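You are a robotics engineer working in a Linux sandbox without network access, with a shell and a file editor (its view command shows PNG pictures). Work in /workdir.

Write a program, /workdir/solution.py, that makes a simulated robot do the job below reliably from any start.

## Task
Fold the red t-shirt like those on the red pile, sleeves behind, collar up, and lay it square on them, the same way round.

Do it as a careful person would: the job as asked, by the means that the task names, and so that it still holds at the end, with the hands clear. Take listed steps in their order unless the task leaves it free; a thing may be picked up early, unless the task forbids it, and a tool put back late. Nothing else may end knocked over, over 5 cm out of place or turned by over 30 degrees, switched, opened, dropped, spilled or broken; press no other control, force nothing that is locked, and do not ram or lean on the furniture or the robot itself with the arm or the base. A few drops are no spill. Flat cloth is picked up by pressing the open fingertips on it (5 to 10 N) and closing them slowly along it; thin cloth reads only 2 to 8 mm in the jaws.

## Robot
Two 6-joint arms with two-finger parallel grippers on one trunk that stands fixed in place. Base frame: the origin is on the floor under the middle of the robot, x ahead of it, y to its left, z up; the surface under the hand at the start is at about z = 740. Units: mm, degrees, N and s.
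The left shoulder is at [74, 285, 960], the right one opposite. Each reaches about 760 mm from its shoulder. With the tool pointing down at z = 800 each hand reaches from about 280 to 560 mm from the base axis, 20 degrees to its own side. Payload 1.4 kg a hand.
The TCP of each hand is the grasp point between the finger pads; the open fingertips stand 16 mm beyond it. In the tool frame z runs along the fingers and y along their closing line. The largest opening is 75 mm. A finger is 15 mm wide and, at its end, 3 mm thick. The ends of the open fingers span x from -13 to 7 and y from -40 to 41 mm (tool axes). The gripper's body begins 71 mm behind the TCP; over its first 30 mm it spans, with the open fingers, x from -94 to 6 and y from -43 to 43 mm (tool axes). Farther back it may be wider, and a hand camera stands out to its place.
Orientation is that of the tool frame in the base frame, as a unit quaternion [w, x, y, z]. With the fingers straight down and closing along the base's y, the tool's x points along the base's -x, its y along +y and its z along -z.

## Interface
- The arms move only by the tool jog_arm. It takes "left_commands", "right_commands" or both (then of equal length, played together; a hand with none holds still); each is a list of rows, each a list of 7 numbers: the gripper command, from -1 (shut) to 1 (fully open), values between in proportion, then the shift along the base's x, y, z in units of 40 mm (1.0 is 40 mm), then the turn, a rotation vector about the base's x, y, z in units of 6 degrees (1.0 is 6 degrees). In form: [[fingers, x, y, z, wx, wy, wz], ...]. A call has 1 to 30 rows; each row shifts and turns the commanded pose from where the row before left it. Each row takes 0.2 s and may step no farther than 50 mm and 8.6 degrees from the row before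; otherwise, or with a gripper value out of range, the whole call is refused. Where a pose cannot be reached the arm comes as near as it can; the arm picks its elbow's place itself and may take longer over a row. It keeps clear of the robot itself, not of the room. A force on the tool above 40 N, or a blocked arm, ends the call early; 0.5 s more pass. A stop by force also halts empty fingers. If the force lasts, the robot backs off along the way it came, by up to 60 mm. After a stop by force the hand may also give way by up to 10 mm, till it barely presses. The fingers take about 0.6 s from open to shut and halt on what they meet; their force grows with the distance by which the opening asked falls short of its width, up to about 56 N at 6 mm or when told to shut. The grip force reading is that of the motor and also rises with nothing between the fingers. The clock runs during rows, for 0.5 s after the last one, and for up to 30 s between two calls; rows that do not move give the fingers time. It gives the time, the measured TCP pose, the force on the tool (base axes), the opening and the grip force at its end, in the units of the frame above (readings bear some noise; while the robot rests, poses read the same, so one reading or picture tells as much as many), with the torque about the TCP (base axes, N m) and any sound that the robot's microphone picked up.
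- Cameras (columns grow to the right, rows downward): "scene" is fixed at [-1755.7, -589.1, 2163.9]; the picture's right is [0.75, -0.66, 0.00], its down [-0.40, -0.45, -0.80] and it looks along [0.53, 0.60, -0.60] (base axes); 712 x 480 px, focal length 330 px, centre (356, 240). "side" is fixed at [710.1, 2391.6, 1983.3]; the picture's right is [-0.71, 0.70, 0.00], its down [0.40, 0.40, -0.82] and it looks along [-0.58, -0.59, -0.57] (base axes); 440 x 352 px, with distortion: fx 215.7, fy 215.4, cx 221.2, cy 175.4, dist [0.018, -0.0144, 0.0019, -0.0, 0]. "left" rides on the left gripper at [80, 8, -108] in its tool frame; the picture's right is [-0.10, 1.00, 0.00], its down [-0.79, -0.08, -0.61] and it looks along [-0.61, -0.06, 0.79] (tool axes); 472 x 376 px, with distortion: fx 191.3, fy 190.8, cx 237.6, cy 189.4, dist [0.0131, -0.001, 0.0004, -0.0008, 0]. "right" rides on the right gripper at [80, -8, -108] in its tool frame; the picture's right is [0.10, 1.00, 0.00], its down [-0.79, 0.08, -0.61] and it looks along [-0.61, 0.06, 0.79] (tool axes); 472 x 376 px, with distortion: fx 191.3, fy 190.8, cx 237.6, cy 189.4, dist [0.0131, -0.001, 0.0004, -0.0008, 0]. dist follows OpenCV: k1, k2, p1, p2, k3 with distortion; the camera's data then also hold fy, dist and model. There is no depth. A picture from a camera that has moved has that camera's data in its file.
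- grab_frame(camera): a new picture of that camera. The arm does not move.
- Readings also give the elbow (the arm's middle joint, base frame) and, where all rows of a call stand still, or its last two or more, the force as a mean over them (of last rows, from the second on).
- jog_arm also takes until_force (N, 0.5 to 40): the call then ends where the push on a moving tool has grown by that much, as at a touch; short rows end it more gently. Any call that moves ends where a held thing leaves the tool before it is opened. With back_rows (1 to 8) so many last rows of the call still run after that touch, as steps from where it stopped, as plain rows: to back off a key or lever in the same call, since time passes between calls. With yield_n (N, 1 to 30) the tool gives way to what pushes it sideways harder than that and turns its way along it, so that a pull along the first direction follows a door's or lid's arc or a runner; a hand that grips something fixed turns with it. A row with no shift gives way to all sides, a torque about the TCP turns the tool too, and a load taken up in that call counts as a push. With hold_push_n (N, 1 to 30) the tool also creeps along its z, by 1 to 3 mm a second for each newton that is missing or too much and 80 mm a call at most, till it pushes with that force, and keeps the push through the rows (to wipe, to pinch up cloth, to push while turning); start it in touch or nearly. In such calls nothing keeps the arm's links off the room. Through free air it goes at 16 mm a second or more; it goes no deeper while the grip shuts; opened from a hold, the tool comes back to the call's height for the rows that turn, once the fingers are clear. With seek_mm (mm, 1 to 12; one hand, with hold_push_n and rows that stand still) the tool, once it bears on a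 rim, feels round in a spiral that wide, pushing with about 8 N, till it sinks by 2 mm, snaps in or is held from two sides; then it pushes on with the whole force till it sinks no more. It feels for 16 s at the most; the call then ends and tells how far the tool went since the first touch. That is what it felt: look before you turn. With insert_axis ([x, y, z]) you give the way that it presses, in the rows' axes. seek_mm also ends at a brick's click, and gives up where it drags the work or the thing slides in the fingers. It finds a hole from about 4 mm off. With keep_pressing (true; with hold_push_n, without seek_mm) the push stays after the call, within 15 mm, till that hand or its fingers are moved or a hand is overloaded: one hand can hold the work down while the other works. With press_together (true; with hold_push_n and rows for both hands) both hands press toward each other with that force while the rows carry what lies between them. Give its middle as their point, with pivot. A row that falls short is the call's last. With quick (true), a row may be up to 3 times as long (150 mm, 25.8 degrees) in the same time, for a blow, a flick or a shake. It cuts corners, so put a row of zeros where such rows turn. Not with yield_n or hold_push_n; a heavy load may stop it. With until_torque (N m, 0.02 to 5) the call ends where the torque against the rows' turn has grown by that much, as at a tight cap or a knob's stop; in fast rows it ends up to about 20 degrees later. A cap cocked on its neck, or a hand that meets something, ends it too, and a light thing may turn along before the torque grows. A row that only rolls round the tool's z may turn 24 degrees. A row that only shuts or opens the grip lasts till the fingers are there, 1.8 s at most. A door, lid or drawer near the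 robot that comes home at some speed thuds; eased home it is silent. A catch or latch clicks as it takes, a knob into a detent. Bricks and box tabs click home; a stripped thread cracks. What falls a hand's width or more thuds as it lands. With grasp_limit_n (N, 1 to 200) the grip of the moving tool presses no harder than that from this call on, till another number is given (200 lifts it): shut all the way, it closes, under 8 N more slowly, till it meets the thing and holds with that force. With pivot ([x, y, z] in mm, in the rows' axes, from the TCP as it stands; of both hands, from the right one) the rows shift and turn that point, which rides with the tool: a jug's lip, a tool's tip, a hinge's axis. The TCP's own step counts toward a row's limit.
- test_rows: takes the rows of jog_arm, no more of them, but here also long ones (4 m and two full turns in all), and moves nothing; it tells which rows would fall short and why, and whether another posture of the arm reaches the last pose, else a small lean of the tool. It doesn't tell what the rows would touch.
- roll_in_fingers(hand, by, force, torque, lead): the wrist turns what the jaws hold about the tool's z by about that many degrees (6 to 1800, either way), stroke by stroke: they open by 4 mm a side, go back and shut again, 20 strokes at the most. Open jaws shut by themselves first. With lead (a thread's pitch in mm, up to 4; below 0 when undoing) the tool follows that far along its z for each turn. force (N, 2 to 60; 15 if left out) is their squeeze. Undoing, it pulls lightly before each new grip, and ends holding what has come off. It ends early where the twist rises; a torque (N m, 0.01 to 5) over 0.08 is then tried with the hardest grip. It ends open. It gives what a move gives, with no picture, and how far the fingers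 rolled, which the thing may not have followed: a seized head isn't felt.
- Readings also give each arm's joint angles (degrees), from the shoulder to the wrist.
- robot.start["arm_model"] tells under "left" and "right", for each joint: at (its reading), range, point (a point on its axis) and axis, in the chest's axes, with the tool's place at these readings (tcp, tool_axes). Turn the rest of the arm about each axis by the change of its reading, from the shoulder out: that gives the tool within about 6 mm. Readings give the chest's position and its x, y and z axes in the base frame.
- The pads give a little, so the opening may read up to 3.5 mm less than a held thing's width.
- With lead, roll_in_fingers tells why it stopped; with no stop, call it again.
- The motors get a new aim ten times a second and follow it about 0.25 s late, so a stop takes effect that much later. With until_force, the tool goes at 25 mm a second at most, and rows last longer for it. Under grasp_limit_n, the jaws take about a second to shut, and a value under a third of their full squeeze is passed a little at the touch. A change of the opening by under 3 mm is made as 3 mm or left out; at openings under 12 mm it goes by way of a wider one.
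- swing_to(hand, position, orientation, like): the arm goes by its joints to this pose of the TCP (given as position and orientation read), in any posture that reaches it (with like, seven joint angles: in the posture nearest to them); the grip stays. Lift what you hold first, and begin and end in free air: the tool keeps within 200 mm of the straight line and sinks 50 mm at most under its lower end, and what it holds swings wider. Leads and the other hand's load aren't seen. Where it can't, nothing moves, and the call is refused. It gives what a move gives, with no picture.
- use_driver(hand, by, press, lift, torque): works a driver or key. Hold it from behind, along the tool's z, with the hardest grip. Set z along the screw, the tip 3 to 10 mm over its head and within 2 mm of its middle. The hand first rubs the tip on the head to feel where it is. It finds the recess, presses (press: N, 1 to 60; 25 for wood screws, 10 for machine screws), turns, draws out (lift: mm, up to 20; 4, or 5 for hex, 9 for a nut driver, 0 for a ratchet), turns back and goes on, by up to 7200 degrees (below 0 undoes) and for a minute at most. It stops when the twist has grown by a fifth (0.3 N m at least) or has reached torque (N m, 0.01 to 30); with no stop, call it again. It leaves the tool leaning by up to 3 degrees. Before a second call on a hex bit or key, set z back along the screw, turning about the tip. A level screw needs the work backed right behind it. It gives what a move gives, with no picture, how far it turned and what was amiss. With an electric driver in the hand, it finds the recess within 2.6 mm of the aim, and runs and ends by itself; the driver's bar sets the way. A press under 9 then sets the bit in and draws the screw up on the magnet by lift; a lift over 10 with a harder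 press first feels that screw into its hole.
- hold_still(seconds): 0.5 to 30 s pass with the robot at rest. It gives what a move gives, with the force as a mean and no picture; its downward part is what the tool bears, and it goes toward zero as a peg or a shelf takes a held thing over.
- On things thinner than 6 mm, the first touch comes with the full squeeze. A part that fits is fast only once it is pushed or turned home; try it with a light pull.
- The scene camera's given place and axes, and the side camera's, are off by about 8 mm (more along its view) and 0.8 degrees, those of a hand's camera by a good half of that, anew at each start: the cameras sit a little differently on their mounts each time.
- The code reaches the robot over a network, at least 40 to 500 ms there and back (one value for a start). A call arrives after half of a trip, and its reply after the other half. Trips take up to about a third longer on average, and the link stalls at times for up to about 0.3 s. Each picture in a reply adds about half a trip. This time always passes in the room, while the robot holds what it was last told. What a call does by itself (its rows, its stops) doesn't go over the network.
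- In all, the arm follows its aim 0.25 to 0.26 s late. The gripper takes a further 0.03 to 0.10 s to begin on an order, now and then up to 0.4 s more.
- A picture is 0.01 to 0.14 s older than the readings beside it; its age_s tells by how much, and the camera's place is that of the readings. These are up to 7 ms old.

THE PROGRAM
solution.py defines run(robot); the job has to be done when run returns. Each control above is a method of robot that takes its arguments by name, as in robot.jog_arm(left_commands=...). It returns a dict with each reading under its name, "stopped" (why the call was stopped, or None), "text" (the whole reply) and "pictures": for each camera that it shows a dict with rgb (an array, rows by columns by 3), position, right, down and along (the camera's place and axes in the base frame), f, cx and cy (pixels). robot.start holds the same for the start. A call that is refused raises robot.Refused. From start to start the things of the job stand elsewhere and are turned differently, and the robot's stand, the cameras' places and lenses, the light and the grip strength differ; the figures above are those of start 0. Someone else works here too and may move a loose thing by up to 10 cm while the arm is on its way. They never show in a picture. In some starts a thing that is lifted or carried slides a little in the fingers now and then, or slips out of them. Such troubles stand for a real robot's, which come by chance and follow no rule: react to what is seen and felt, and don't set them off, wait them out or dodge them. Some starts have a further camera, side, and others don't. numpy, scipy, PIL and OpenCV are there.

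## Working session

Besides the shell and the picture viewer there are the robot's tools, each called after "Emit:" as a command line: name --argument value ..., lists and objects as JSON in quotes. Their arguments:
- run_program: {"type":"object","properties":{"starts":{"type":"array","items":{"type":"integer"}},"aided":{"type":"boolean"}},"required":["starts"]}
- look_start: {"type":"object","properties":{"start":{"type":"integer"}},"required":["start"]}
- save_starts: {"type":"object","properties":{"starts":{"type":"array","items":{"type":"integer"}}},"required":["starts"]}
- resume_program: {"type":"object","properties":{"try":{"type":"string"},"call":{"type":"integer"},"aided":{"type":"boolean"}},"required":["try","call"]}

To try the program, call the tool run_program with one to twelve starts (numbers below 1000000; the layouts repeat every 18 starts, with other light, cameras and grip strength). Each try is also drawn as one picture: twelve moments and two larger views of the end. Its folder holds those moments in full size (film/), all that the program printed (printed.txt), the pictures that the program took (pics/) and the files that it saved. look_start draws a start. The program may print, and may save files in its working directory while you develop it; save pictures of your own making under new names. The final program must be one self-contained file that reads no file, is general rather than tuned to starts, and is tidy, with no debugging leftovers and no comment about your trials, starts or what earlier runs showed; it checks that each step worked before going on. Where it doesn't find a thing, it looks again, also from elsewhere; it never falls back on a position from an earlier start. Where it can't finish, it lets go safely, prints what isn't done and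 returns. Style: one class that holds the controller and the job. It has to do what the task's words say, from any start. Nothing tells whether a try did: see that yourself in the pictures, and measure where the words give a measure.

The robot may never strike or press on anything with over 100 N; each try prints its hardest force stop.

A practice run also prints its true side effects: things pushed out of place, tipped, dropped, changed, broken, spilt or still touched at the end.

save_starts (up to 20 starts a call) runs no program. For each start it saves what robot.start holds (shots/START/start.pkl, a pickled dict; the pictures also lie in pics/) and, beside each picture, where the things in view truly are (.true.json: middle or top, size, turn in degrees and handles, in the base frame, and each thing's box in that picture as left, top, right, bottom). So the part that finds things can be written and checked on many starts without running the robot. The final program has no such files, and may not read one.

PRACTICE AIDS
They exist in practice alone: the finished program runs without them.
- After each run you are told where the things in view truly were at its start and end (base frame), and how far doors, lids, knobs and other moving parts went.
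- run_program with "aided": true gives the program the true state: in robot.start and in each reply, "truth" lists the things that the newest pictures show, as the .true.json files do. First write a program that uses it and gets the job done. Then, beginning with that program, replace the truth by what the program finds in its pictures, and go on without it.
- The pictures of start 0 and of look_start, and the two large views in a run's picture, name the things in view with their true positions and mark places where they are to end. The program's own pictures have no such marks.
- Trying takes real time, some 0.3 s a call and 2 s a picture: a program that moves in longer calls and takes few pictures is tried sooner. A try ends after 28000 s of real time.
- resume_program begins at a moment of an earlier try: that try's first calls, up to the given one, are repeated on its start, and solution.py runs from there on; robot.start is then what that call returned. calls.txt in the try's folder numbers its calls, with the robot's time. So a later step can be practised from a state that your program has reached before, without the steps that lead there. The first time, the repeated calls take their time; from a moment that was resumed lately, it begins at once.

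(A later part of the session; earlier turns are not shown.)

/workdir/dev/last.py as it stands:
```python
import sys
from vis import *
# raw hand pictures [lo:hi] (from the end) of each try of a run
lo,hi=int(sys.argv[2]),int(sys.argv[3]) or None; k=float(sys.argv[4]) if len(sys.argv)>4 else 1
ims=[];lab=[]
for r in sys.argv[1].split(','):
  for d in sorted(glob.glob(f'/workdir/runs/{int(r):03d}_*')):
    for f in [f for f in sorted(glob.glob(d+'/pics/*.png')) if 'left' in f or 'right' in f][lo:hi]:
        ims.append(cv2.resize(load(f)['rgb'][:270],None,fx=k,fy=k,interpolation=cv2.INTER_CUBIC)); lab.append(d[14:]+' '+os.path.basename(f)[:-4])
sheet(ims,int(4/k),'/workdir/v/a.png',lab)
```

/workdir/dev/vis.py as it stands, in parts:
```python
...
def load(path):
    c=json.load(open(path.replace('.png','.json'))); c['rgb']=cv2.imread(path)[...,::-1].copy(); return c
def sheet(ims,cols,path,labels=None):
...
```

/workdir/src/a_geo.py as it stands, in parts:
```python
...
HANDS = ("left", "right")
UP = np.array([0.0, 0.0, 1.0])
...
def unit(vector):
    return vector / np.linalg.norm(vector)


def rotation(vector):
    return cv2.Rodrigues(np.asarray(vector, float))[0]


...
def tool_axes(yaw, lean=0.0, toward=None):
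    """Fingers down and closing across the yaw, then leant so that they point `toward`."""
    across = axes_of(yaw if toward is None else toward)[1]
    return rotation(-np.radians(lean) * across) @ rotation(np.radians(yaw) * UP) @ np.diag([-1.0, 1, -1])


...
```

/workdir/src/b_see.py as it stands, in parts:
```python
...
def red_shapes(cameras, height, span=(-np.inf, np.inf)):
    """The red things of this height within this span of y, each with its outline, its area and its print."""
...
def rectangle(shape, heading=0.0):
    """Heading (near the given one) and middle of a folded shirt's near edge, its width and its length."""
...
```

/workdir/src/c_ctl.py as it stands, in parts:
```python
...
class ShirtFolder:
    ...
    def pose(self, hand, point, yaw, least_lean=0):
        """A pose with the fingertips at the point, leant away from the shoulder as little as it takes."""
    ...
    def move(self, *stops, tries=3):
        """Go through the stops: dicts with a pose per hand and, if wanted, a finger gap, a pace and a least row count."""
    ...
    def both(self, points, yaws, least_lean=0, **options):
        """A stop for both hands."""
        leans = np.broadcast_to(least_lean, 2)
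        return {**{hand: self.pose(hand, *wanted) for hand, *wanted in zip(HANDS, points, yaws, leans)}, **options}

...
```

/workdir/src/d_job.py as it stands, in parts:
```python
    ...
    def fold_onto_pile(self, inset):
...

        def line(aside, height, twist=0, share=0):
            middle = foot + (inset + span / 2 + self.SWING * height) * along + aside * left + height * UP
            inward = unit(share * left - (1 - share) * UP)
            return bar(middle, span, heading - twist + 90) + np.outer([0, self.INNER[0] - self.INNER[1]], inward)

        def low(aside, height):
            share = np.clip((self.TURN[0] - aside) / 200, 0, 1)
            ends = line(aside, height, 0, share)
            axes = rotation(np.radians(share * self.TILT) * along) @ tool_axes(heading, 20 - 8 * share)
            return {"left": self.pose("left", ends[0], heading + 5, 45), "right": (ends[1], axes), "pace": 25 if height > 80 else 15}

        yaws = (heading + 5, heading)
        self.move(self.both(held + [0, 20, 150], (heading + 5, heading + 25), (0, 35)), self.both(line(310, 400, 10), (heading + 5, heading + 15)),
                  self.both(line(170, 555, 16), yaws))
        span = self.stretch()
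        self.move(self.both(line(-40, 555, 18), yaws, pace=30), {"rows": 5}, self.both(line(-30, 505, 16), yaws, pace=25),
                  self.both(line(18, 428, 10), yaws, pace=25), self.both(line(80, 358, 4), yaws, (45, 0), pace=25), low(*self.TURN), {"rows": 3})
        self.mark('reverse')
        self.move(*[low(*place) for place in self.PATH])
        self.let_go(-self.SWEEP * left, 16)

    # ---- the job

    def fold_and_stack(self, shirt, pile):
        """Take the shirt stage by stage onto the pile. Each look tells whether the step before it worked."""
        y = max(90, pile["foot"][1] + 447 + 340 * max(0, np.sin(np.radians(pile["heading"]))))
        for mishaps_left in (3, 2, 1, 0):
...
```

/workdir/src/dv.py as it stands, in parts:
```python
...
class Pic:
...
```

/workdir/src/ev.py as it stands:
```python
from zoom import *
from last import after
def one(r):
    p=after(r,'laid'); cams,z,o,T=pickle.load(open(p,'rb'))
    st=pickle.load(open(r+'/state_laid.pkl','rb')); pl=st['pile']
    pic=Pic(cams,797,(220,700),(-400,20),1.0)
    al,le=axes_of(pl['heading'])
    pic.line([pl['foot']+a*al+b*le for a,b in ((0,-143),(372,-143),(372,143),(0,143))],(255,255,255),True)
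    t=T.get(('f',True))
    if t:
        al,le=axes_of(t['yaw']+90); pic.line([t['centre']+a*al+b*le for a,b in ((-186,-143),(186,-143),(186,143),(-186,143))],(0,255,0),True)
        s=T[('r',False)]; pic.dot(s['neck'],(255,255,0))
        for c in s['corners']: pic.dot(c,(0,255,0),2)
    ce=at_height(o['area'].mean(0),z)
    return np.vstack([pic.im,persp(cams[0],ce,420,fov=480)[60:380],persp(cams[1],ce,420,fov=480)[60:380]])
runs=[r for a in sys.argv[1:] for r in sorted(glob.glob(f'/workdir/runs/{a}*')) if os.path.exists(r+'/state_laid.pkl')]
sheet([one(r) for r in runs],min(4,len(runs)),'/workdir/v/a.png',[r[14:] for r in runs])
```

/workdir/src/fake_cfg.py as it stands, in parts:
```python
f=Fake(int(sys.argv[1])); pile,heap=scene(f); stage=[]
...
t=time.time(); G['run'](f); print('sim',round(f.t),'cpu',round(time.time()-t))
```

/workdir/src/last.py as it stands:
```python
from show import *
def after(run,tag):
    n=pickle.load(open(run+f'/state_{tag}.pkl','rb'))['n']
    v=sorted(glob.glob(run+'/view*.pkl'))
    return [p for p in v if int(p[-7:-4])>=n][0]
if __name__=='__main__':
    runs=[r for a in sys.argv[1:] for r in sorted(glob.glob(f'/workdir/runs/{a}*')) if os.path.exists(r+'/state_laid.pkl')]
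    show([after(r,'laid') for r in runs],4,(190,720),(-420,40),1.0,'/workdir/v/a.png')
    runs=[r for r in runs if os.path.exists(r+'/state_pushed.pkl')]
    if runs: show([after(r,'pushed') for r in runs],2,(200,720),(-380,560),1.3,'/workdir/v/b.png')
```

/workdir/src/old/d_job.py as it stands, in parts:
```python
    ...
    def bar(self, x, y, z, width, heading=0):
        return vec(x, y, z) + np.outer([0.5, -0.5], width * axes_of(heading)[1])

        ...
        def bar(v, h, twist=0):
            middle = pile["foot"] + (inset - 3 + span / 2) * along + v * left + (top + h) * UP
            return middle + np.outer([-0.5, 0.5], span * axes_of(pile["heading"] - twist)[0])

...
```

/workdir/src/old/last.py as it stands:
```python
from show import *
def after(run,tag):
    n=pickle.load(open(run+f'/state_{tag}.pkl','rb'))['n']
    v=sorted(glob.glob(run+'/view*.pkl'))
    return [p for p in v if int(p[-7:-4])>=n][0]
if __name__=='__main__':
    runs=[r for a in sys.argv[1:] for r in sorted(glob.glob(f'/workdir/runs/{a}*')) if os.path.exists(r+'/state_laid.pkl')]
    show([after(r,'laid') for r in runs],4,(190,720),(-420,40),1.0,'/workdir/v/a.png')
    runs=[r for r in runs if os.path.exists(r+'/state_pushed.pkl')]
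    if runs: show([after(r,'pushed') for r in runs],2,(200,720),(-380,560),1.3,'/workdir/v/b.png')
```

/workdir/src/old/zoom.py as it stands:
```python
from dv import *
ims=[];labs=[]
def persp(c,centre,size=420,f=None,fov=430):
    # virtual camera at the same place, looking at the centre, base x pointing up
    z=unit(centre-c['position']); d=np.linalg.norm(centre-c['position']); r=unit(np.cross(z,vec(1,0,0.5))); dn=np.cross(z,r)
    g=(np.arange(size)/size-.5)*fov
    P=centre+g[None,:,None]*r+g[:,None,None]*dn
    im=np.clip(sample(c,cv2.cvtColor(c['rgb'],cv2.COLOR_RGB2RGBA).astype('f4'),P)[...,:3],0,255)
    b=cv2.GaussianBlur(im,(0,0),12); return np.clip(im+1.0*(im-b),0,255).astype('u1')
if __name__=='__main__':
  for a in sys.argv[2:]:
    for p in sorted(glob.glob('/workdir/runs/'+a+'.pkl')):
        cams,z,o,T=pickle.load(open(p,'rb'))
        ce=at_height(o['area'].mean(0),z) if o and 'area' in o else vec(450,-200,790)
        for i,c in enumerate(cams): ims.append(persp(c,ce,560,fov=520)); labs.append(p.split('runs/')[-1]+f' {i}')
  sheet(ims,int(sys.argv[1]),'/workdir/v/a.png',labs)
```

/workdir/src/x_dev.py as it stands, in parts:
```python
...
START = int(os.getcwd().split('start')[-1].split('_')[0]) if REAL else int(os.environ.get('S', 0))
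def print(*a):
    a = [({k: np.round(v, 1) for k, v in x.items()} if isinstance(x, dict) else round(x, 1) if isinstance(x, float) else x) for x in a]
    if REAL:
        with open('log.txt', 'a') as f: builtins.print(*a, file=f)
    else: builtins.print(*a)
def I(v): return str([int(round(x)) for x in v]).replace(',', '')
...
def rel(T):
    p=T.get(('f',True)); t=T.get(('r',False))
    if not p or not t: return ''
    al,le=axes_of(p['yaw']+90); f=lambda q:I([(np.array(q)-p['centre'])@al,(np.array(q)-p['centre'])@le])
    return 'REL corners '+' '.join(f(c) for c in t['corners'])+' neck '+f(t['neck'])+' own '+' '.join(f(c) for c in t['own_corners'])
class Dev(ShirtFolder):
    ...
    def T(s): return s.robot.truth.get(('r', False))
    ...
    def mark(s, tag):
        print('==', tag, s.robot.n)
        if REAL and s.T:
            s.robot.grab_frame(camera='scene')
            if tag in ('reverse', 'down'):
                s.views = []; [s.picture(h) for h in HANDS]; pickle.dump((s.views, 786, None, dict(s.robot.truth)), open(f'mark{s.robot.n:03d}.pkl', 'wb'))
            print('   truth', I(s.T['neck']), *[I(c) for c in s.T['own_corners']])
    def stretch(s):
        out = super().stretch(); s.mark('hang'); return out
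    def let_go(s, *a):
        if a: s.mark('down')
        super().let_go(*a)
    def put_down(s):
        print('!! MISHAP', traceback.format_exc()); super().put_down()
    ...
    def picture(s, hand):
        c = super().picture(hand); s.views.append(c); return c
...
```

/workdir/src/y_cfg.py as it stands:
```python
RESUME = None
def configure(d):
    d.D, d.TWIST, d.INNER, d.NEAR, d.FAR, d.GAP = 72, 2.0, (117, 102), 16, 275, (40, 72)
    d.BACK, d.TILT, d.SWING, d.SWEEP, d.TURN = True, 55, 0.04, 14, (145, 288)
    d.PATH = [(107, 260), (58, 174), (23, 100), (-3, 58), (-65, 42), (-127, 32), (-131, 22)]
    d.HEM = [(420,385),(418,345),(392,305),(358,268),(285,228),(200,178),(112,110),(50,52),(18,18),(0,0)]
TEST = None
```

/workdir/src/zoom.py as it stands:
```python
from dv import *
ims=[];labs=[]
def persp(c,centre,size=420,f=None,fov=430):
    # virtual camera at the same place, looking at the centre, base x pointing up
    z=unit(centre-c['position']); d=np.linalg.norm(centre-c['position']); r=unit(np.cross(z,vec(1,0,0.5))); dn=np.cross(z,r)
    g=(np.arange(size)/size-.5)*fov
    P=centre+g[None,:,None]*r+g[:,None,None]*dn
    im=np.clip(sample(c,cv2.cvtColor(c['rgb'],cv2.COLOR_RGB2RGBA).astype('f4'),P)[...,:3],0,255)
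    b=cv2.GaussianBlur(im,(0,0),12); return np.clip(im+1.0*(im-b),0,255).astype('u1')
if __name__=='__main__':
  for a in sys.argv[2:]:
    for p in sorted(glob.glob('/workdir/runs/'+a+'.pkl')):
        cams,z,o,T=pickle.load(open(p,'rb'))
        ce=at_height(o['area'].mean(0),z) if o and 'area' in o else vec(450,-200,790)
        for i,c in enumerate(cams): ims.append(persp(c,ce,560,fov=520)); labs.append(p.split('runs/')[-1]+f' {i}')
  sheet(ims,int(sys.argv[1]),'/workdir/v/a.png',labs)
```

View /workdir/v/a.png

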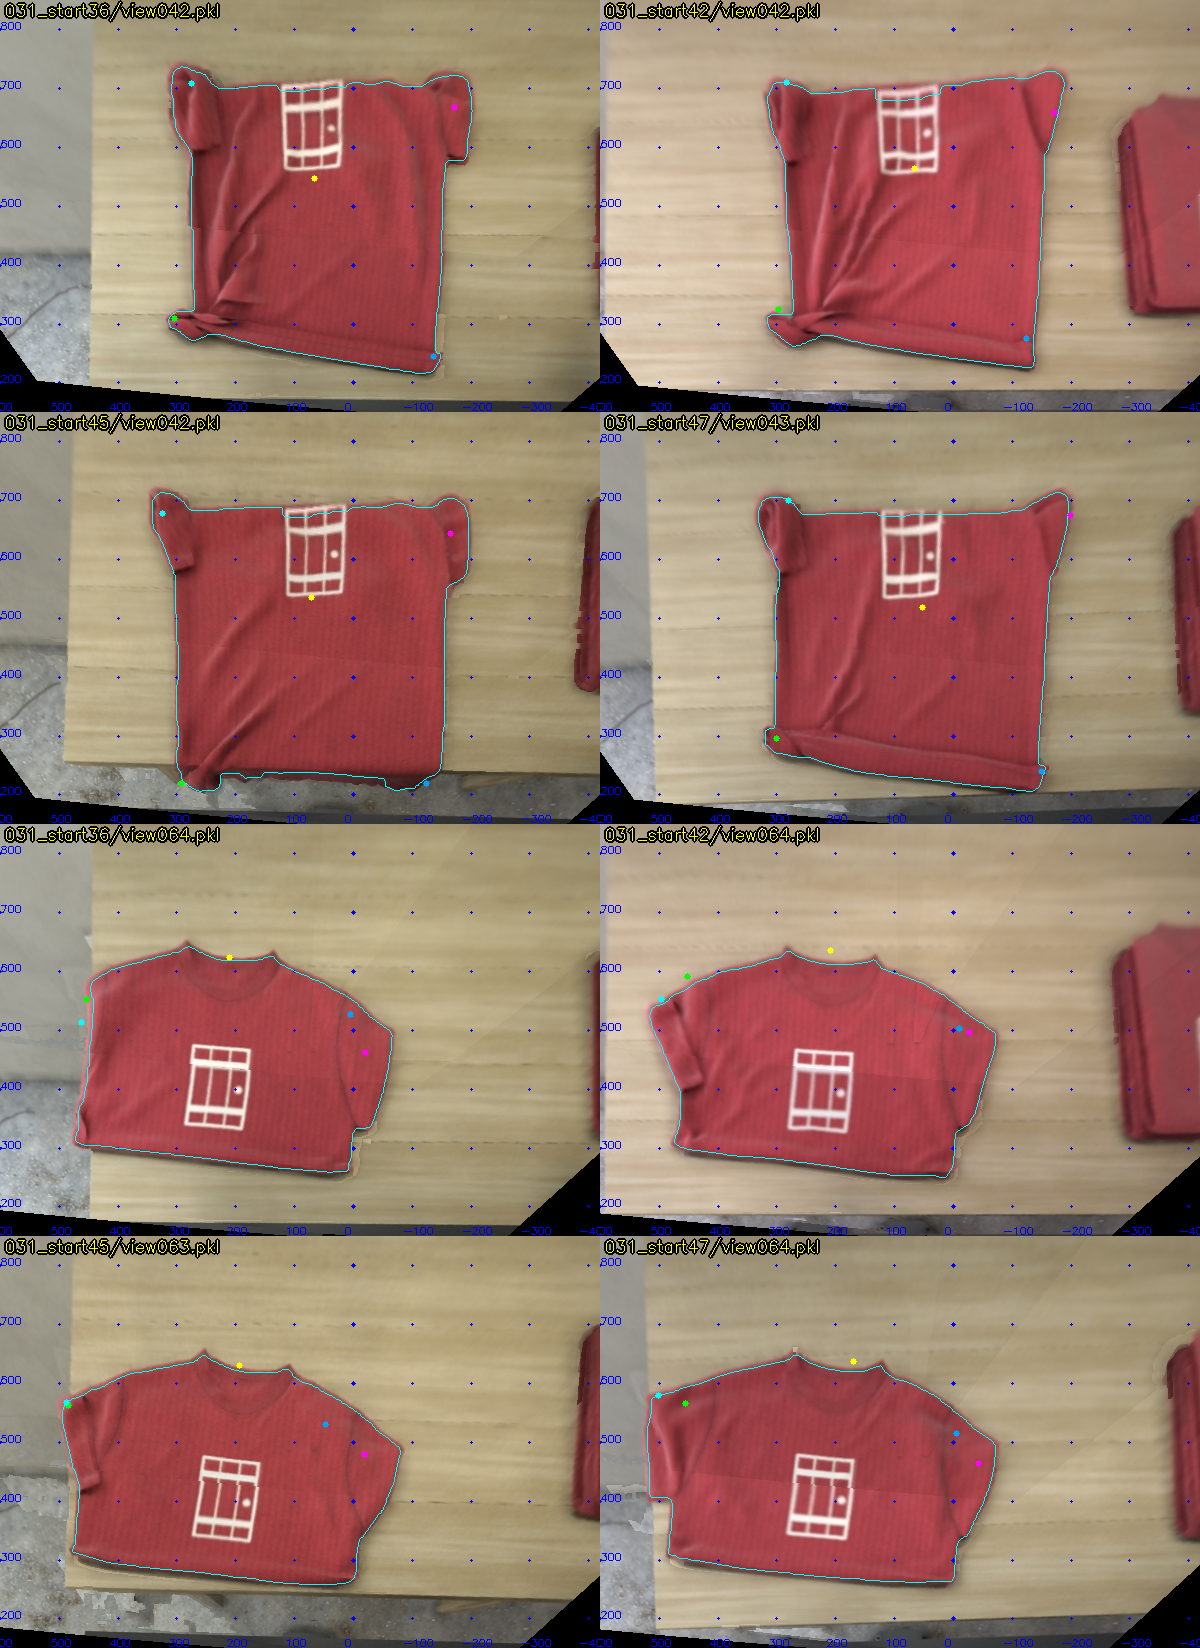

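```bash
cd /workdir/src; cp d_job.py old/d_job_031.py; python3 - <<'E'
s=open('d_job.py').read()
old=s[s.index('        def line(aside, height, twist=0, share=0):'):s.index('    # ---- the job')]
new='''        def line(aside, height, twist=0, share=0):
            middle = foot + (inset + span / 2 + self.SWING * height) * along + aside * left + height * UP
            inward = unit(share * left - (1 - share) * UP)
            return bar(middle, span + pull, heading - twist + 90) + np.outer([0, self.INNER[0] - self.INNER[1]], inward)

        def low(aside, height, twist=0, share=0):
            ends = line(aside, height, twist, share)
            axes = rotation(np.radians(share * self.TILT) * along) @ tool_axes(heading, 20 - 8 * share)
            return {"left": self.pose("left", ends[0], heading + 5, 45), "right": (ends[1], axes), "pace": 25 if height > 80 else 15}

        yaws, pull = (heading + 5, heading), 0
        self.move(self.both(held + [0, 20, 150], (heading + 5, heading + 25), (0, 35)), self.both(line(310, 400, 10), (heading + 5, heading + 15)),
                  self.both(line(170, 555, 16), yaws))
        span = self.stretch()
        for n, name in enumerate(self.ORDER):
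            pull, self.SWING, rest, high, mid, path = self.VARIANTS[name]
            if n:
                self.move(low(-100, 150, 0, 0.7), low(-60, 288, 5), self.both(line(-30, 430, 12), yaws), self.both(line(30, 555, 16), yaws))
            self.move(self.both(line(*high[0]), yaws, pace=30), {"rows": rest}, *[self.both(line(*place), yaws, (45 if place[1] < 380 else 0, 0), pace=25) for place in high[1:]],
                      *[low(*place) for place in mid], {"rows": 3})
            self.mark('reverse')
            self.move(*[low(aside, height, 0, np.clip((145 - aside) / 200, 0, 1)) for aside, height in path])
            self.mark('down ' + name)
        self.let_go(-self.SWEEP * left, 16)

'''
s=s.replace(old,new); open('d_job.py','w').write(s)
s=open('x_dev.py').read()
s=s.replace("if tag in ('reverse', 'down'):","if tag == 'reverse':").replace("s.views = []; [s.picture(h) for h in HANDS];","s.views = []; s.picture('left');")
s=s.replace("""            print('   truth', I(s.T['neck']), *[I(c) for c in s.T['own_corners']])""","""            print('   truth', I(s.T['neck']), *[I(c) for c in s.T['own_corners']])
            if tag.startswith('down'): print('   LAY', tag, rel(s.robot.truth), 'top', s.T['top_z'])""")
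s=s.replace("""    def let_go(s, *a):
        if a: s.mark('down')
        super().let_go(*a)
""","")
s=s.replace("return 'REL corners '+' '.join(f(c) for c in t['corners'])","cs=sorted(t['corners'],key=lambda c:np.arctan2((np.array(c)-p['centre'])@le,(np.array(c)-p['centre'])@al))\n    return 'REL '+' '.join(n+f(c) for n,c in zip(('NR','FR','FL','NL'),cs))")
open('x_dev.py','w').write(s)
E
cat > y_full.py <<'E'
RESUME = None
def configure(d):
    d.D, d.TWIST, d.INNER, d.NEAR, d.FAR, d.GAP = 67, 2.0, (117, 104), 16, 275, (40, 72)
    d.BACK, d.TILT, d.SWING, d.SWEEP = False, 55, 0.03, 14
    d.HEM = [(420,385),(418,345),(392,305),(358,268),(285,228),(200,178),(112,110),(50,52),(18,18),(0,0)]
    PATH = [(107, 260), (58, 174), (23, 100), (-3, 58), (-65, 42), (-127, 32), (-131, 22)]
    plain = [(-40, 555, 18), (-30, 505, 16), (18, 428, 10), (80, 358, 4)], [(145, 288)]
    drag = [(-45, 555, 16), (-45, 480, 13), (-25, 400, 7), (15, 340, 1)], [(90, 300, -4), (170, 288, -7), (235, 288, -8.5)]
    d.VARIANTS = {'A': (0, 0.03, 5, *plain, PATH), 'B': (16, 0.03, 10, *plain, PATH), 'C': (16, 0.03, 10, *drag, [(160, 282)] + PATH), 'D': (4, 0.03, 10, *drag, [(160, 282)] + PATH)}
    d.ORDER = ['CABDC', 'BCADB', 'CBDAC', 'DACBD'][START % 4]
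TEST = None
E
cp y_full.py y_cfg.py; sh ../mk; python3 fake.py 2 | sed -n '/pinch_side/,$p'
```

```text
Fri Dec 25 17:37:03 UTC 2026
-- pinch_side 140
[12: arm 205 body 156 table 107 dq 24] [278 330 966] [523 84 827]
   pinch at [532 83 744][-5 33]
   pinch at [274 115 740][0 0]
-- fold_onto_pile 156
== reverse 81
== down C 82
[20: arm 43 body 41 table 101 dq 7] [318 -100 1340] [580 -219 1325]
== reverse 85
== down B 86
[20: arm 42 body 42 table 101 dq 8] [324 -102 1340] [575 -217 1325]
== reverse 89
== down D 90
[20: arm 42 body 47 table 101 dq 8] [325 -103 1340] [573 -217 1325]
== reverse 92
== down A 93
[20: arm 43 body 47 table 101 dq 7] [318 -100 1340] [580 -219 1325]
== reverse 96
== down C 97
[8: arm 509 body 166 table 192 dq 24] [258 330 1016] [254 -301 1046]
sim 260 cpu 50
```

Emit:
run_program --starts '[36,47,37,46]' --aided true

```text
start 36: the program ran to its end; ended at 392 s after 176 calls; force stops 0; side effects: shirt pile was pushed out of place; picture: runs/032_start36/film.png
truly, at the start (base frame, mm): red t-shirt middle [386.0, -118.0, 756.0], its own corners (two of the hem, then the upper outer ends) [[383.0, 272.0, 743.0], [523.0, -69.0, 742.0], [523.0, -199.0, 741.0], [453.0, -269.0, 741.0]], the middle of its top edge [242.0, -311.0, 746.0], 33% lying open; folded red t-shirt middle [495.0, -555.0, 769.0], turned -88.0 degrees; folded red t-shirt middle [500.0, -550.0, 749.0], turned -90.0 degrees
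truly, at the end (base frame, mm): red t-shirt middle [464.0, -188.0, 793.0], its own corners (two of the hem, then the upper outer ends) [[594.0, -164.0, 785.0], [576.0, -283.0, 796.0], [553.0, -173.0, 791.0], [519.0, -216.0, 780.0]], the middle of its top edge [631.0, -183.0, 782.0], 30% lying open; folded red t-shirt middle [477.0, -203.0, 769.0], turned -94.0 degrees; folded red t-shirt middle [479.0, -207.0, 749.0], turned -95.0 degrees

start 47: the program ran to its end; ended at 463 s after 188 calls; force stops 0; side effects: shirt pile was pushed out of place; picture: runs/032_start47/film.png
truly, at the start (base frame, mm): red t-shirt middle [459.0, -65.0, 756.0], its own corners (two of the hem, then the upper outer ends) [[547.0, 315.0, 743.0], [604.0, -49.0, 742.0], [574.0, -175.0, 741.0], [489.0, -228.0, 741.0]], the middle of its top edge [274.0, -219.0, 746.0], 33% lying open; folded red t-shirt middle [502.0, -538.0, 769.0], turned -88.0 degrees; folded red t-shirt middle [507.0, -533.0, 749.0], turned -91.0 degrees
truly, at the end (base frame, mm): red t-shirt middle [460.0, -226.0, 791.0], its own corners (two of the hem, then the upper outer ends) [[568.0, -196.0, 782.0], [563.0, -334.0, 802.0], [555.0, -200.0, 789.0], [505.0, -266.0, 780.0]], the middle of its top edge [637.0, -238.0, 783.0], 30% lying open; folded red t-shirt middle [485.0, -235.0, 769.0], turned -97.0 degrees; folded red t-shirt middle [487.0, -243.0, 749.0], turned -97.0 degrees

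start 37: the program ran to its end; ended at 233 s after 107 calls; force stops 0; side effects: none; picture: runs/032_start37/film.png
truly, at the start (base frame, mm): red t-shirt middle [389.0, 81.0, 756.0], its own corners (two of the hem, then the upper outer ends) [[336.0, 467.0, 743.0], [519.0, 147.0, 742.0], [535.0, 19.0, 741.0], [475.0, -60.0, 741.0]], the middle of its top edge [271.0, -129.0, 746.0], 32% lying open; folded red t-shirt middle [426.0, -353.0, 769.0], turned -98.0 degrees; folded red t-shirt middle [431.0, -353.0, 749.0], turned -100.0 degrees
truly, at the end (base frame, mm): red t-shirt middle [431.0, 264.0, 748.0], its own corners (two of the hem, then the upper outer ends) [[555.0, 583.0, 745.0], [593.0, 156.0, 742.0], [261.0, -29.0, 747.0], [576.0, 497.0, 749.0]], the middle of its top edge [576.0, 162.0, 746.0], 50% lying open; folded red t-shirt middle [426.0, -353.0, 769.0], turned -98.0 degrees; folded red t-shirt middle [431.0, -353.0, 749.0], turned -100.0 degrees

start 46: the program ran to its end; ended at 382 s after 161 calls; force stops 0; side effects: shirt pile was pushed out of place; picture: runs/032_start46/film.png
truly, at the start (base frame, mm): red t-shirt middle [421.0, 18.0, 756.0], its own corners (two of the hem, then the upper outer ends) [[442.0, 407.0, 743.0], [561.0, 58.0, 742.0], [553.0, -71.0, 741.0], [479.0, -137.0, 741.0]], the middle of its top edge [265.0, -166.0, 746.0], 32% lying open; folded red t-shirt middle [486.0, -451.0, 769.0], turned -71.0 degrees; folded red t-shirt middle [486.0, -448.0, 749.0], turned -74.0 degrees
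truly, at the end (base frame, mm): red t-shirt middle [462.0, -181.0, 794.0], its own corners (two of the hem, then the upper outer ends) [[582.0, -173.0, 781.0], [566.0, -258.0, 782.0], [535.0, -173.0, 795.0], [514.0, -175.0, 788.0]], the middle of its top edge [622.0, -200.0, 781.0], 30% lying open; folded red t-shirt middle [480.0, -202.0, 769.0], turned -94.0 degrees; folded red t-shirt middle [481.0, -208.0, 749.0], turned -96.0 degrees
```

```bash
cd /workdir/src; for s in 36 47 46; do echo == $s; grep -h "LAY\|REL\|MISH\|Error\|halved" ../runs/032_start$s/log.txt | cut -c1-200; done; cut -c1-220 ../runs/032_start37/log.txt; python3 ev.py 032
```

```text
== 36
   view064 halved {'heading': -4.2, 'foot': array([271.9, 217.7,   0. ]), 'width': 495.7, 'length': 368.4} [624 198 742][552 465 732] [528 4 742] [456 -20 741] [534 468 648] open 0.51 top 766.0 ('[495
   view120 halved {'heading': -2.9, 'foot': array([272.2, 218.5,   0. ]), 'width': 492.2, 'length': 369.8} [624 198 742][552 465 732] [528 4 742] [454 -18 741] [534 468 648] open 0.51 top 767.0 ('[477
   LAY down C REL NR[-187 -126] FR[146 -130] FL[129 173] NL[-213 129] neck [155 20] own [96 73] [101 -80] [67 24] [37 -10] top 825.0
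   LAY down A REL NR[-182 -130] FR[135 -129] FL[137 156] NL[-199 133] neck [149 14] own [81 15] [91 -79] [63 30] [12 -36] top 826.0
   LAY down B REL NR[-185 -129] FR[144 -127] FL[137 163] NL[-196 142] neck [152 19] own [79 8] [99 -79] [65 26] [12 -35] top 824.0
   LAY down D REL NR[-183 -129] FR[138 -126] FL[133 168] NL[-200 136] neck [144 33] own [96 47] [92 -75] [70 31] [34 -18] top 826.0
   LAY down C REL NR[-186 -128] FR[143 -126] FL[150 168] NL[-187 111] neck [152 30] own [114 46] [104 -73] [74 34] [43 -10] top 824.0
   REL NR[-184 -123] FR[146 -129] FL[150 168] NL[-186 113] neck [152 31] own [114 47] [104 -73] [74 35] [43 -10]
== 47
   view064 halved {'heading': -6.3, 'foot': array([276.4, 243.7,   0. ]), 'width': 542.3, 'length': 363.7} [633 170 742][580 436 751] [513 24 741] [458 -43 741] [545 452 743] open 0.52 top 773.0 ('[50
   view134 halved {'heading': -4.8, 'foot': array([276.1, 240. ,   0. ]), 'width': 540.8, 'length': 364.2} [633 170 742][580 436 751] [513 24 741] [458 -43 741] [545 452 743] open 0.52 top 773.0 ('[48
   LAY down D REL NR[-172 -135] FR[141 -129] FL[125 169] NL[-208 126] neck [148 15] own [89 74] [78 -91] [53 46] [18 -9] top 820.0
   LAY down A REL NR[-168 -138] FR[139 -127] FL[134 153] NL[-201 103] neck [149 16] own [75 7] [72 -90] [60 46] [-3 -37] top 828.0
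   LAY down C REL NR[-174 -136] FR[143 -125] FL[135 161] NL[-207 129] neck [158 14] own [89 66] [82 -92] [59 44] [22 -20] top 821.0
   LAY down B REL NR[-177 -136] FR[151 -115] FL[142 135] NL[-202 125] neck [135 18] own [67 4] [87 -89] [55 40] [22 -29] top 820.0
   LAY down D REL NR[-169 -137] FR[146 -116] FL[139 160] NL[-205 123] neck [150 14] own [78 49] [87 -89] [65 43] [24 -29] top 820.0
   REL NR[-170 -147] FR[146 -120] FL[138 161] NL[-205 125] neck [151 16] own [78 49] [89 -89] [65 43] [24 -28]
== 46
   view064 halved {'heading': -4.6, 'foot': array([271.8, 230.1,   0. ]), 'width': 529.5, 'length': 358.2} [607 190 742][569 476 742] [542 3 742] [441 -20 741] [545 487 754] open 0.52 top 769.0 ('[486
   view106 halved {'heading': -3.1, 'foot': array([274.3, 233.1,   0. ]), 'width': 516.2, 'length': 357.5} [607 190 742][569 476 742] [542 4 742] [439 -17 741] [545 487 754] open 0.51 top 769.0 ('[480
   LAY down C REL NR[-195 -122] FR[132 -118] FL[127 172] NL[-186 135] neck [151 11] own [93 36] [100 -60] [43 36] [28 13] top 830.0
   LAY down B REL NR[-195 -122] FR[129 -114] FL[135 145] NL[-198 105] neck [144 16] own [66 -36] [97 -56] [48 33] [12 -1] top 830.0
   LAY down D REL NR[-191 -124] FR[109 -128] FL[131 167] NL[-184 136] neck [138 11] own [94 25] [87 -50] [47 35] [25 19] top 829.0
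   LAY down A REL NR[-190 -123] FR[108 -127] FL[145 123] NL[-174 136] neck [138 15] own [60 -46] [84 -52] [58 21] [4 1] top 831.0
   LAY down C REL NR[-193 -123] FR[131 -111] FL[137 161] NL[-177 128] neck [142 12] own [100 36] [85 -50] [52 32] [32 29] top 828.0
   REL NR[-194 -113] FR[113 -138] FL[137 161] NL[-177 130] neck [142 12] own [100 36] [90 -50] [53 33] [32 29]
   cal [-0.9  0.  -0.4 -1.2 -1.6 -1.2  3.  -0.8 -3.5] [ 0.9 -0.1 -0.2 -3.5  1.4 -1.5  4.9  0.5 -3.8]
   pinch at [351 444 740][20 0] [501 160 744][36 33]
#22 73s t38.9 l[354 444 742] e[2 0 13] w37.9 r[507 165 750] e[6 5 17] w38.5
#23 121s t43.4 l[354 446 741] e[2 2 16] w2.7 r[509 168 749] e[8 9 19] w2.7
#24 198s t50.5 l[403 655 1373] e[2 -3 -7] w2.2 r[393 247 1413] e[6 8 -10] w2.7
#25 205s t51.4 l[401 660 1376] e[-1 -3 -4] w2.2 r[394 248 1402] e[7 15 -20] w2.7
== hang 25
   truth [349 451 743] [404 675 1377] [402 260 1393] [378 221 843] [398 696 854]
#27 247s t57.3 l[705 651 1234] e[4 -17 4] w2.2 r[606 193 1234] e[-10 12 -7] w2.5
#28 329s t68.7 l[289 669 757] e[4 0 2] w2.2 r[230 262 760] e[5 5 5] w2.5
== saved spread 29
   view036 spread {'heading': -12.0, 'foot': array([256.6, 474.6,   0. ]), 'width': 467.4, 'length': 424.5} [469 485 742][328 669 729] [238 256 768] [496 183 741] [675 651 727] open 0.55 top 790.0 ('[426 -353 769]', -8.0
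   pinch at [481 639 741][90 12] [497 197 745][84 48]
#40 382s t90.3 l[484 640 745] e[2 1 15] w39.8 r[506 202 750] e[8 5 15] w38.5
#41 430s t94.7 l[487 642 744] e[5 3 18] w2.9 r[507 205 751] e[10 8 20] w2.7
#42 476s t99.2 l[540 416 1145] e[-1 -2 -5] w2.9 r[538 -14 1143] e[-2 3 -7] w2.4
#43 482s t100.1 l[539 422 1146] e[-1 -2 -4] w2.9 r[539 -21 1142] e[-2 3 -7] w2.4
#44 491s t101.2 l[539 428 1144] e[-1 -2 -5] w2.9 r[539 -27 1143] e[-1 4 -7] w2.4
#45 499s t102.2 l[538 433 1146] e[-2 -3 -4] w2.9 r[539 -33 1143] e[-1 4 -7] w2.4
#46 506s t103.1 l[539 441 1143] e[-2 -2 -7] w2.9 r[539 -38 1143] e[-2 4 -7] w2.4
#47 514s t104.1 l[538 446 1146] e[-3 -2 -4] w2.9 r[538 -44 1143] e[-2 4 -7] w2.4
#48 520s t105.0 l[538 452 1145] e[-3 -2 -5] w2.9 r[538 -51 1141] e[-2 4 -8] w2.4
#49 527s t106.0 l[539 457 1144] e[-2 -3 -6] w2.9 r[539 -55 1142] e[-1 5 -8] w2.4
#50 536s t107.1 l[537 463 1145] e[-3 -3 -5] w2.9 r[539 -60 1142] e[-2 5 -7] w2.4
== hang 50
   truth [518 163 837] [548 538 883] [463 148 749] [531 -60 1136] [525 451 865]
#52 618s t116.6 l[376 492 820] e[73 -9 67] w2.7 r[329 -23 821] e[70 -2 68] w2.2
#53 637s t118.5 l[308 500 755] e[5 -1 3] w2.7 r[262 -17 757] e[5 4 5] w2.2
== saved T1 54
   view061 heap {'heading': 6.7, 'foot': array([293. , 263.1,   0. ]), 'width': 483.6, 'length': 349.3} [576 162 746][555 583 745] [593 156 742] [261 -29 747] [576 497 749] open 0.5 top 777.0 ('[426 -353 769]', -8.0) ('[
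!! MISHAP Traceback (most recent call last):
  File "solution.py", line 869, in fold_and_stack
    raise RuntimeError("the shirt does not lie flat and face up")
RuntimeError: the shirt does not lie flat and face up

   view069 halved {'heading': 5.6, 'foot': array([292.9, 265.4,   0. ]), 'width': 493.4, 'length': 355.2} [576 162 746][555 583 745] [593 156 742] [261 -29 747] [576 497 749] open 0.5 top 777.0 ('[426 -353 769]', -8.0) (
   view076 heap {'heading': -0.3, 'foot': array([290.4, 122.8,   0. ]), 'width': 183.9, 'length': 335.3} [576 162 746][555 583 745] [593 156 742] [261 -29 747] [576 497 749] open 0.5 top 777.0 ('[426 -353 769]', -8.0) ('
   push [474.8 194.9   0. ] [  -0.4 -130.3    0. ] -1.6 190
!! MISHAP Traceback (most recent call last):
  File "solution.py", line 872, in fold_and_stack
    self.move_pile(WORK_PLACE)
    ~~~~~~~~~~~~~~^^^^^^^^^^^^
  File "solution.py", line 797, in move_pile
    if not self.push(travel, turn, clearance):
           ~~~~~~~~~^^^^^^^^^^^^^^^^^^^^^^^^^
  File "solution.py", line 972, in push
    print('   push', middle_of(s.pile), travel, turn, clearance); return super().push(travel, turn, clearance)
                                                                         ~~~~~~~~~~~~^^^^^^^^^^^^^^^^^^^^^^^^^
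  File "solution.py", line 769, in push
    raise RuntimeError("the right hand cannot reach the side of the pile")
RuntimeError: the right hand cannot reach the side of the pile

   view084 halved {'heading': 5.6, 'foot': array([293. , 264.8,   0. ]), 'width': 492.2, 'length': 353.6} [576 162 746][555 583 745] [593 156 742] [261 -29 747] [576 497 749] open 0.5 top 777.0 ('[426 -353 769]', -8.0) (
   view091 heap {'heading': -0.7, 'foot': array([292.2, 218.1,   0. ]), 'width': 355.4, 'length': 338.0} [576 162 746][555 583 745] [593 156 742] [261 -29 747] [576 497 749] open 0.5 top 777.0 ('[426 -353 769]', -8.0) ('
   push [476.5 239.8   0. ] [  -0.9 -145.3    0. ] -1.4 190
!! MISHAP Traceback (most recent call last):
  File "solution.py", line 872, in fold_and_stack
    self.move_pile(WORK_PLACE)
    ~~~~~~~~~~~~~~^^^^^^^^^^^^
  File "solution.py", line 797, in move_pile
    if not self.push(travel, turn, clearance):
           ~~~~~~~~~^^^^^^^^^^^^^^^^^^^^^^^^^
  File "solution.py", line 972, in push
    print('   push', middle_of(s.pile), travel, turn, clearance); return super().push(travel, turn, clearance)
                                                                         ~~~~~~~~~~~~^^^^^^^^^^^^^^^^^^^^^^^^^
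  File "solution.py", line 769, in push
    raise RuntimeError("the right hand cannot reach the side of the pile")
RuntimeError: the right hand cannot reach the side of the pile

   view099 halved {'heading': 6.1, 'foot': array([292.8, 264.8,   0. ]), 'width': 486.9, 'length': 352.8} [576 162 746][555 583 745] [593 156 742] [261 -29 747] [576 497 749] open 0.5 top 777.0 ('[426 -353 769]', -8.0) (
   view106 heap {'heading': -0.0, 'foot': array([292., 241.,   0.]), 'width': 398.0, 'length': 336.0} [576 162 746][555 583 745] [593 156 742] [261 -29 747] [576 497 749] open 0.5 top 777.0 ('[426 -353 769]', -8.0) ('[43
   push [476.  243.7   0. ] [  -1.2 -146.6   -0. ] -1.7 190
!! MISHAP Traceback (most recent call last):
  File "solution.py", line 872, in fold_and_stack
    self.move_pile(WORK_PLACE)
    ~~~~~~~~~~~~~~^^^^^^^^^^^^
  File "solution.py", line 797, in move_pile
    if not self.push(travel, turn, clearance):
           ~~~~~~~~~^^^^^^^^^^^^^^^^^^^^^^^^^
  File "solution.py", line 972, in push
    print('   push', middle_of(s.pile), travel, turn, clearance); return super().push(travel, turn, clearance)
                                                                         ~~~~~~~~~~~~^^^^^^^^^^^^^^^^^^^^^^^^^
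  File "solution.py", line 769, in push
    raise RuntimeError("the right hand cannot reach the side of the pile")
RuntimeError: the right hand cannot reach the side of the pile

Traceback (most recent call last):
  File "solution.py", line 999, in run
    else: d.work()
          ~~~~~~^^
  File "solution.py", line 885, in work
    self.fold_and_stack(shirt, pile)
    ~~~~~~~~~~~~~~~~~~~^^^^^^^^^^^^^
  File "solution.py", line 872, in fold_and_stack
    self.move_pile(WORK_PLACE)
    ~~~~~~~~~~~~~~^^^^^^^^^^^^
  File "solution.py", line 797, in move_pile
    if not self.push(travel, turn, clearance):
           ~~~~~~~~~^^^^^^^^^^^^^^^^^^^^^^^^^
  File "solution.py", line 972, in push
    print('   push', middle_of(s.pile), travel, turn, clearance); return super().push(travel, turn, clearance)
                                                                         ~~~~~~~~~~~~^^^^^^^^^^^^^^^^^^^^^^^^^
  File "solution.py", line 769, in push
    raise RuntimeError("the right hand cannot reach the side of the pile")
RuntimeError: the right hand cannot reach the side of the pile
```

View /workdir/v/a.png

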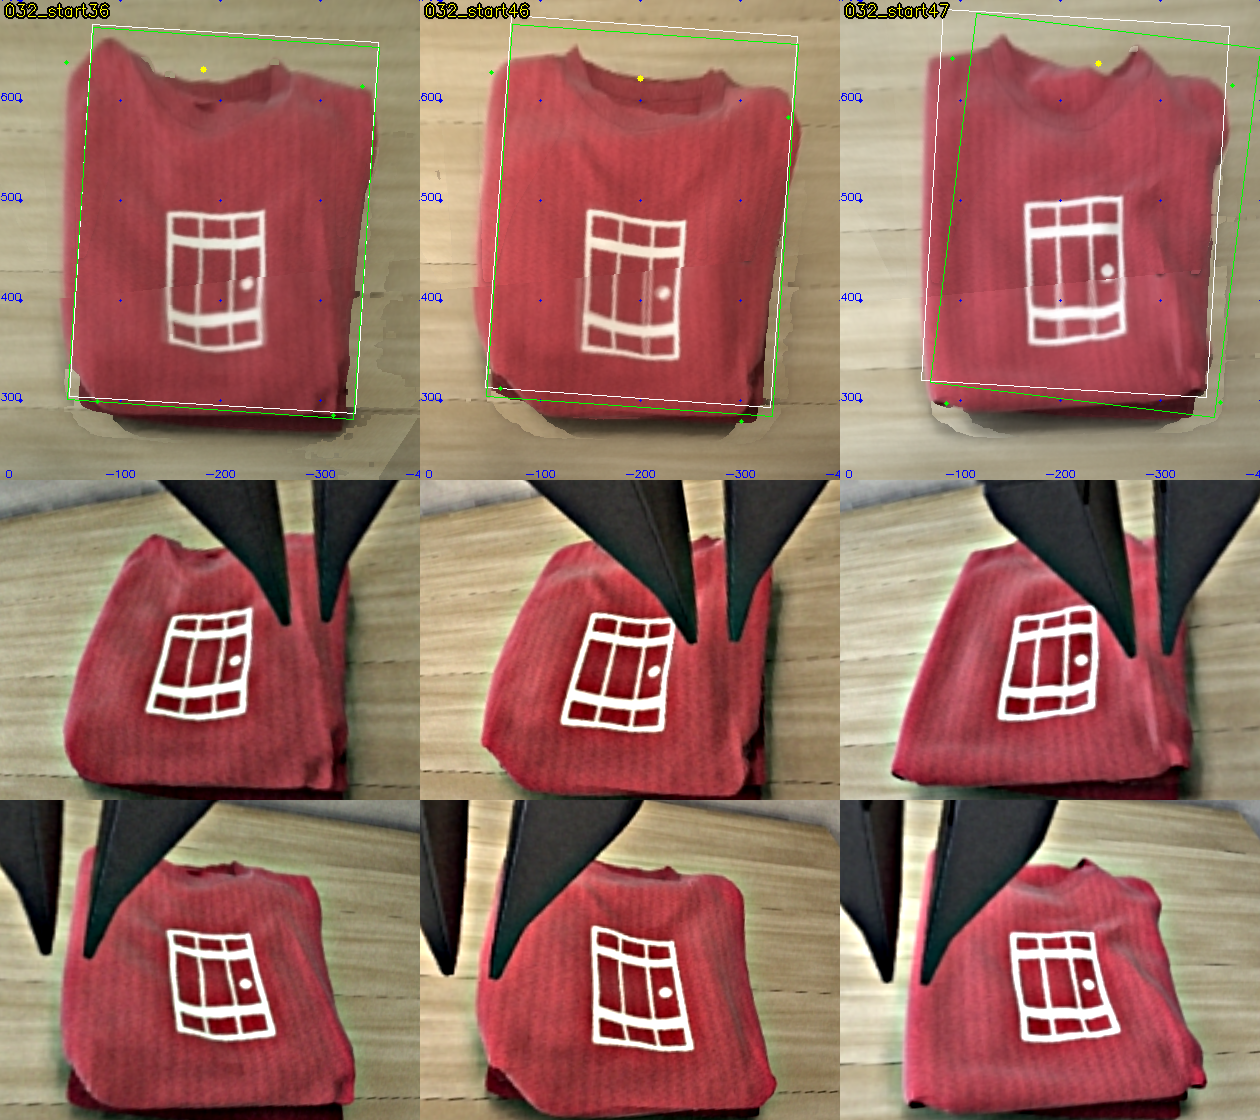

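```bash
cd /workdir/src; cat > t9.py <<'E'
from dv import *
ims=[];labs=[]
for p in ['032_start37/view000']:
    cams,z,o,T=pickle.load(open('/workdir/runs/'+p+'.pkl','rb'))
    for z in (744,776):
        pic=Pic(cams,z,(150,800),(-650,600),1.6)
        for sh in red_shapes(cams,z):
            pic.line(sh['outline'][::3],closed=True); print(z,rectangle(sh),len(sh['print']))
        ims.append(pic.im); labs.append(p)
sheet(ims,2,'/workdir/v/a.png',labs)
E
python3 t9.py; python3 - <<'E'
import json,glob,numpy as np
for n in range(18):
    T={}
    for f in glob.glob(f'/workdir/shots/{n}/pics/*.true.json')+glob.glob(f'/workdir/shots/{n+18}/pics/*.true.json'):
        for t in json.load(open(f))['things']: T[(t['name'][0],t['centre'][2]>760 and 'neck' not in t)]=t
    p=T.get(('f',True)); s=T[('r',False)]
    print(n,p and (p['centre'][:2],p['yaw']+90),[c[:2] for c in s['corners']])
E
```

```text
744 {'heading': np.float64(-4.047858717734343), 'foot': array([289.8,   8.9,   0. ]), 'width': np.float64(414.46381534138254), 'length': np.float64(367.6757563686957)} 331
776 {'heading': np.float64(-4.950869146184978), 'foot': array([301.8,  15.7,   0. ]), 'width': np.float64(419.31812336724226), 'length': np.float64(329.8196998967877)} 1855
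0 ([495.0, -555.0], 2.0) [[520.0, -264.0], [393.0, 279.0], [342.0, 268.0], [250.0, -356.0]]
1 ([426.0, -353.0], -8.0) [[284.0, -172.0], [540.0, -46.0], [345.0, 475.0], [296.0, 458.0]]
2 ([370.0, -538.0], -1.0) [[507.0, -199.0], [518.0, 357.0], [466.0, 360.0], [222.0, -222.0]]
3 ([464.0, -454.0], 2.0) [[536.0, -128.0], [367.0, 403.0], [316.0, 389.0], [274.0, -241.0]]
4 ([417.0, -497.0], -9.0) [[528.0, -238.0], [486.0, 318.0], [434.0, 316.0], [247.0, -287.0]]
5 ([413.0, -582.0], 8.0) [[554.0, -249.0], [380.0, 280.0], [330.0, 265.0], [293.0, -365.0]]
6 ([510.0, -426.0], 5.0) [[596.0, -43.0], [427.0, 488.0], [376.0, 474.0], [334.0, -156.0]]
7 ([477.0, -374.0], 5.0) [[595.0, -31.0], [471.0, 512.0], [419.0, 502.0], [325.0, -122.0]]
8 ([406.0, -487.0], 7.0) [[575.0, -124.0], [386.0, 400.0], [336.0, 384.0], [317.0, -247.0]]
9 ([561.0, -520.0], -1.0) [[598.0, -206.0], [573.0, 350.0], [521.0, 350.0], [315.0, -247.0]]
10 ([486.0, -451.0], 19.0) [[546.0, -136.0], [453.0, 413.0], [401.0, 406.0], [270.0, -211.0]]
11 ([502.0, -538.0], 2.0) [[555.0, -238.0], [558.0, 319.0], [506.0, 321.0], [271.0, -265.0]]
12 ([423.0, -475.0], 5.0) [[524.0, -192.0], [429.0, 357.0], [377.0, 349.0], [249.0, -269.0]]
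13 ([451.0, -434.0], 4.0) [[535.0, -119.0], [490.0, 436.0], [438.0, 434.0], [254.0, -170.0]]
14 ([426.0, -471.0], 4.0) [[518.0, -202.0], [545.0, 354.0], [493.0, 359.0], [233.0, -216.0]]
15 ([477.0, -548.0], 4.0) [[512.0, -201.0], [416.0, 348.0], [365.0, 340.0], [238.0, -278.0]]
16 ([399.0, -439.0], -5.0) [[307.0, -261.0], [557.0, -124.0], [339.0, 389.0], [290.0, 370.0]]
17 ([491.0, -362.0], 4.0) [[613.0, -39.0], [463.0, 498.0], [412.0, 485.0], [347.0, -143.0]]
```

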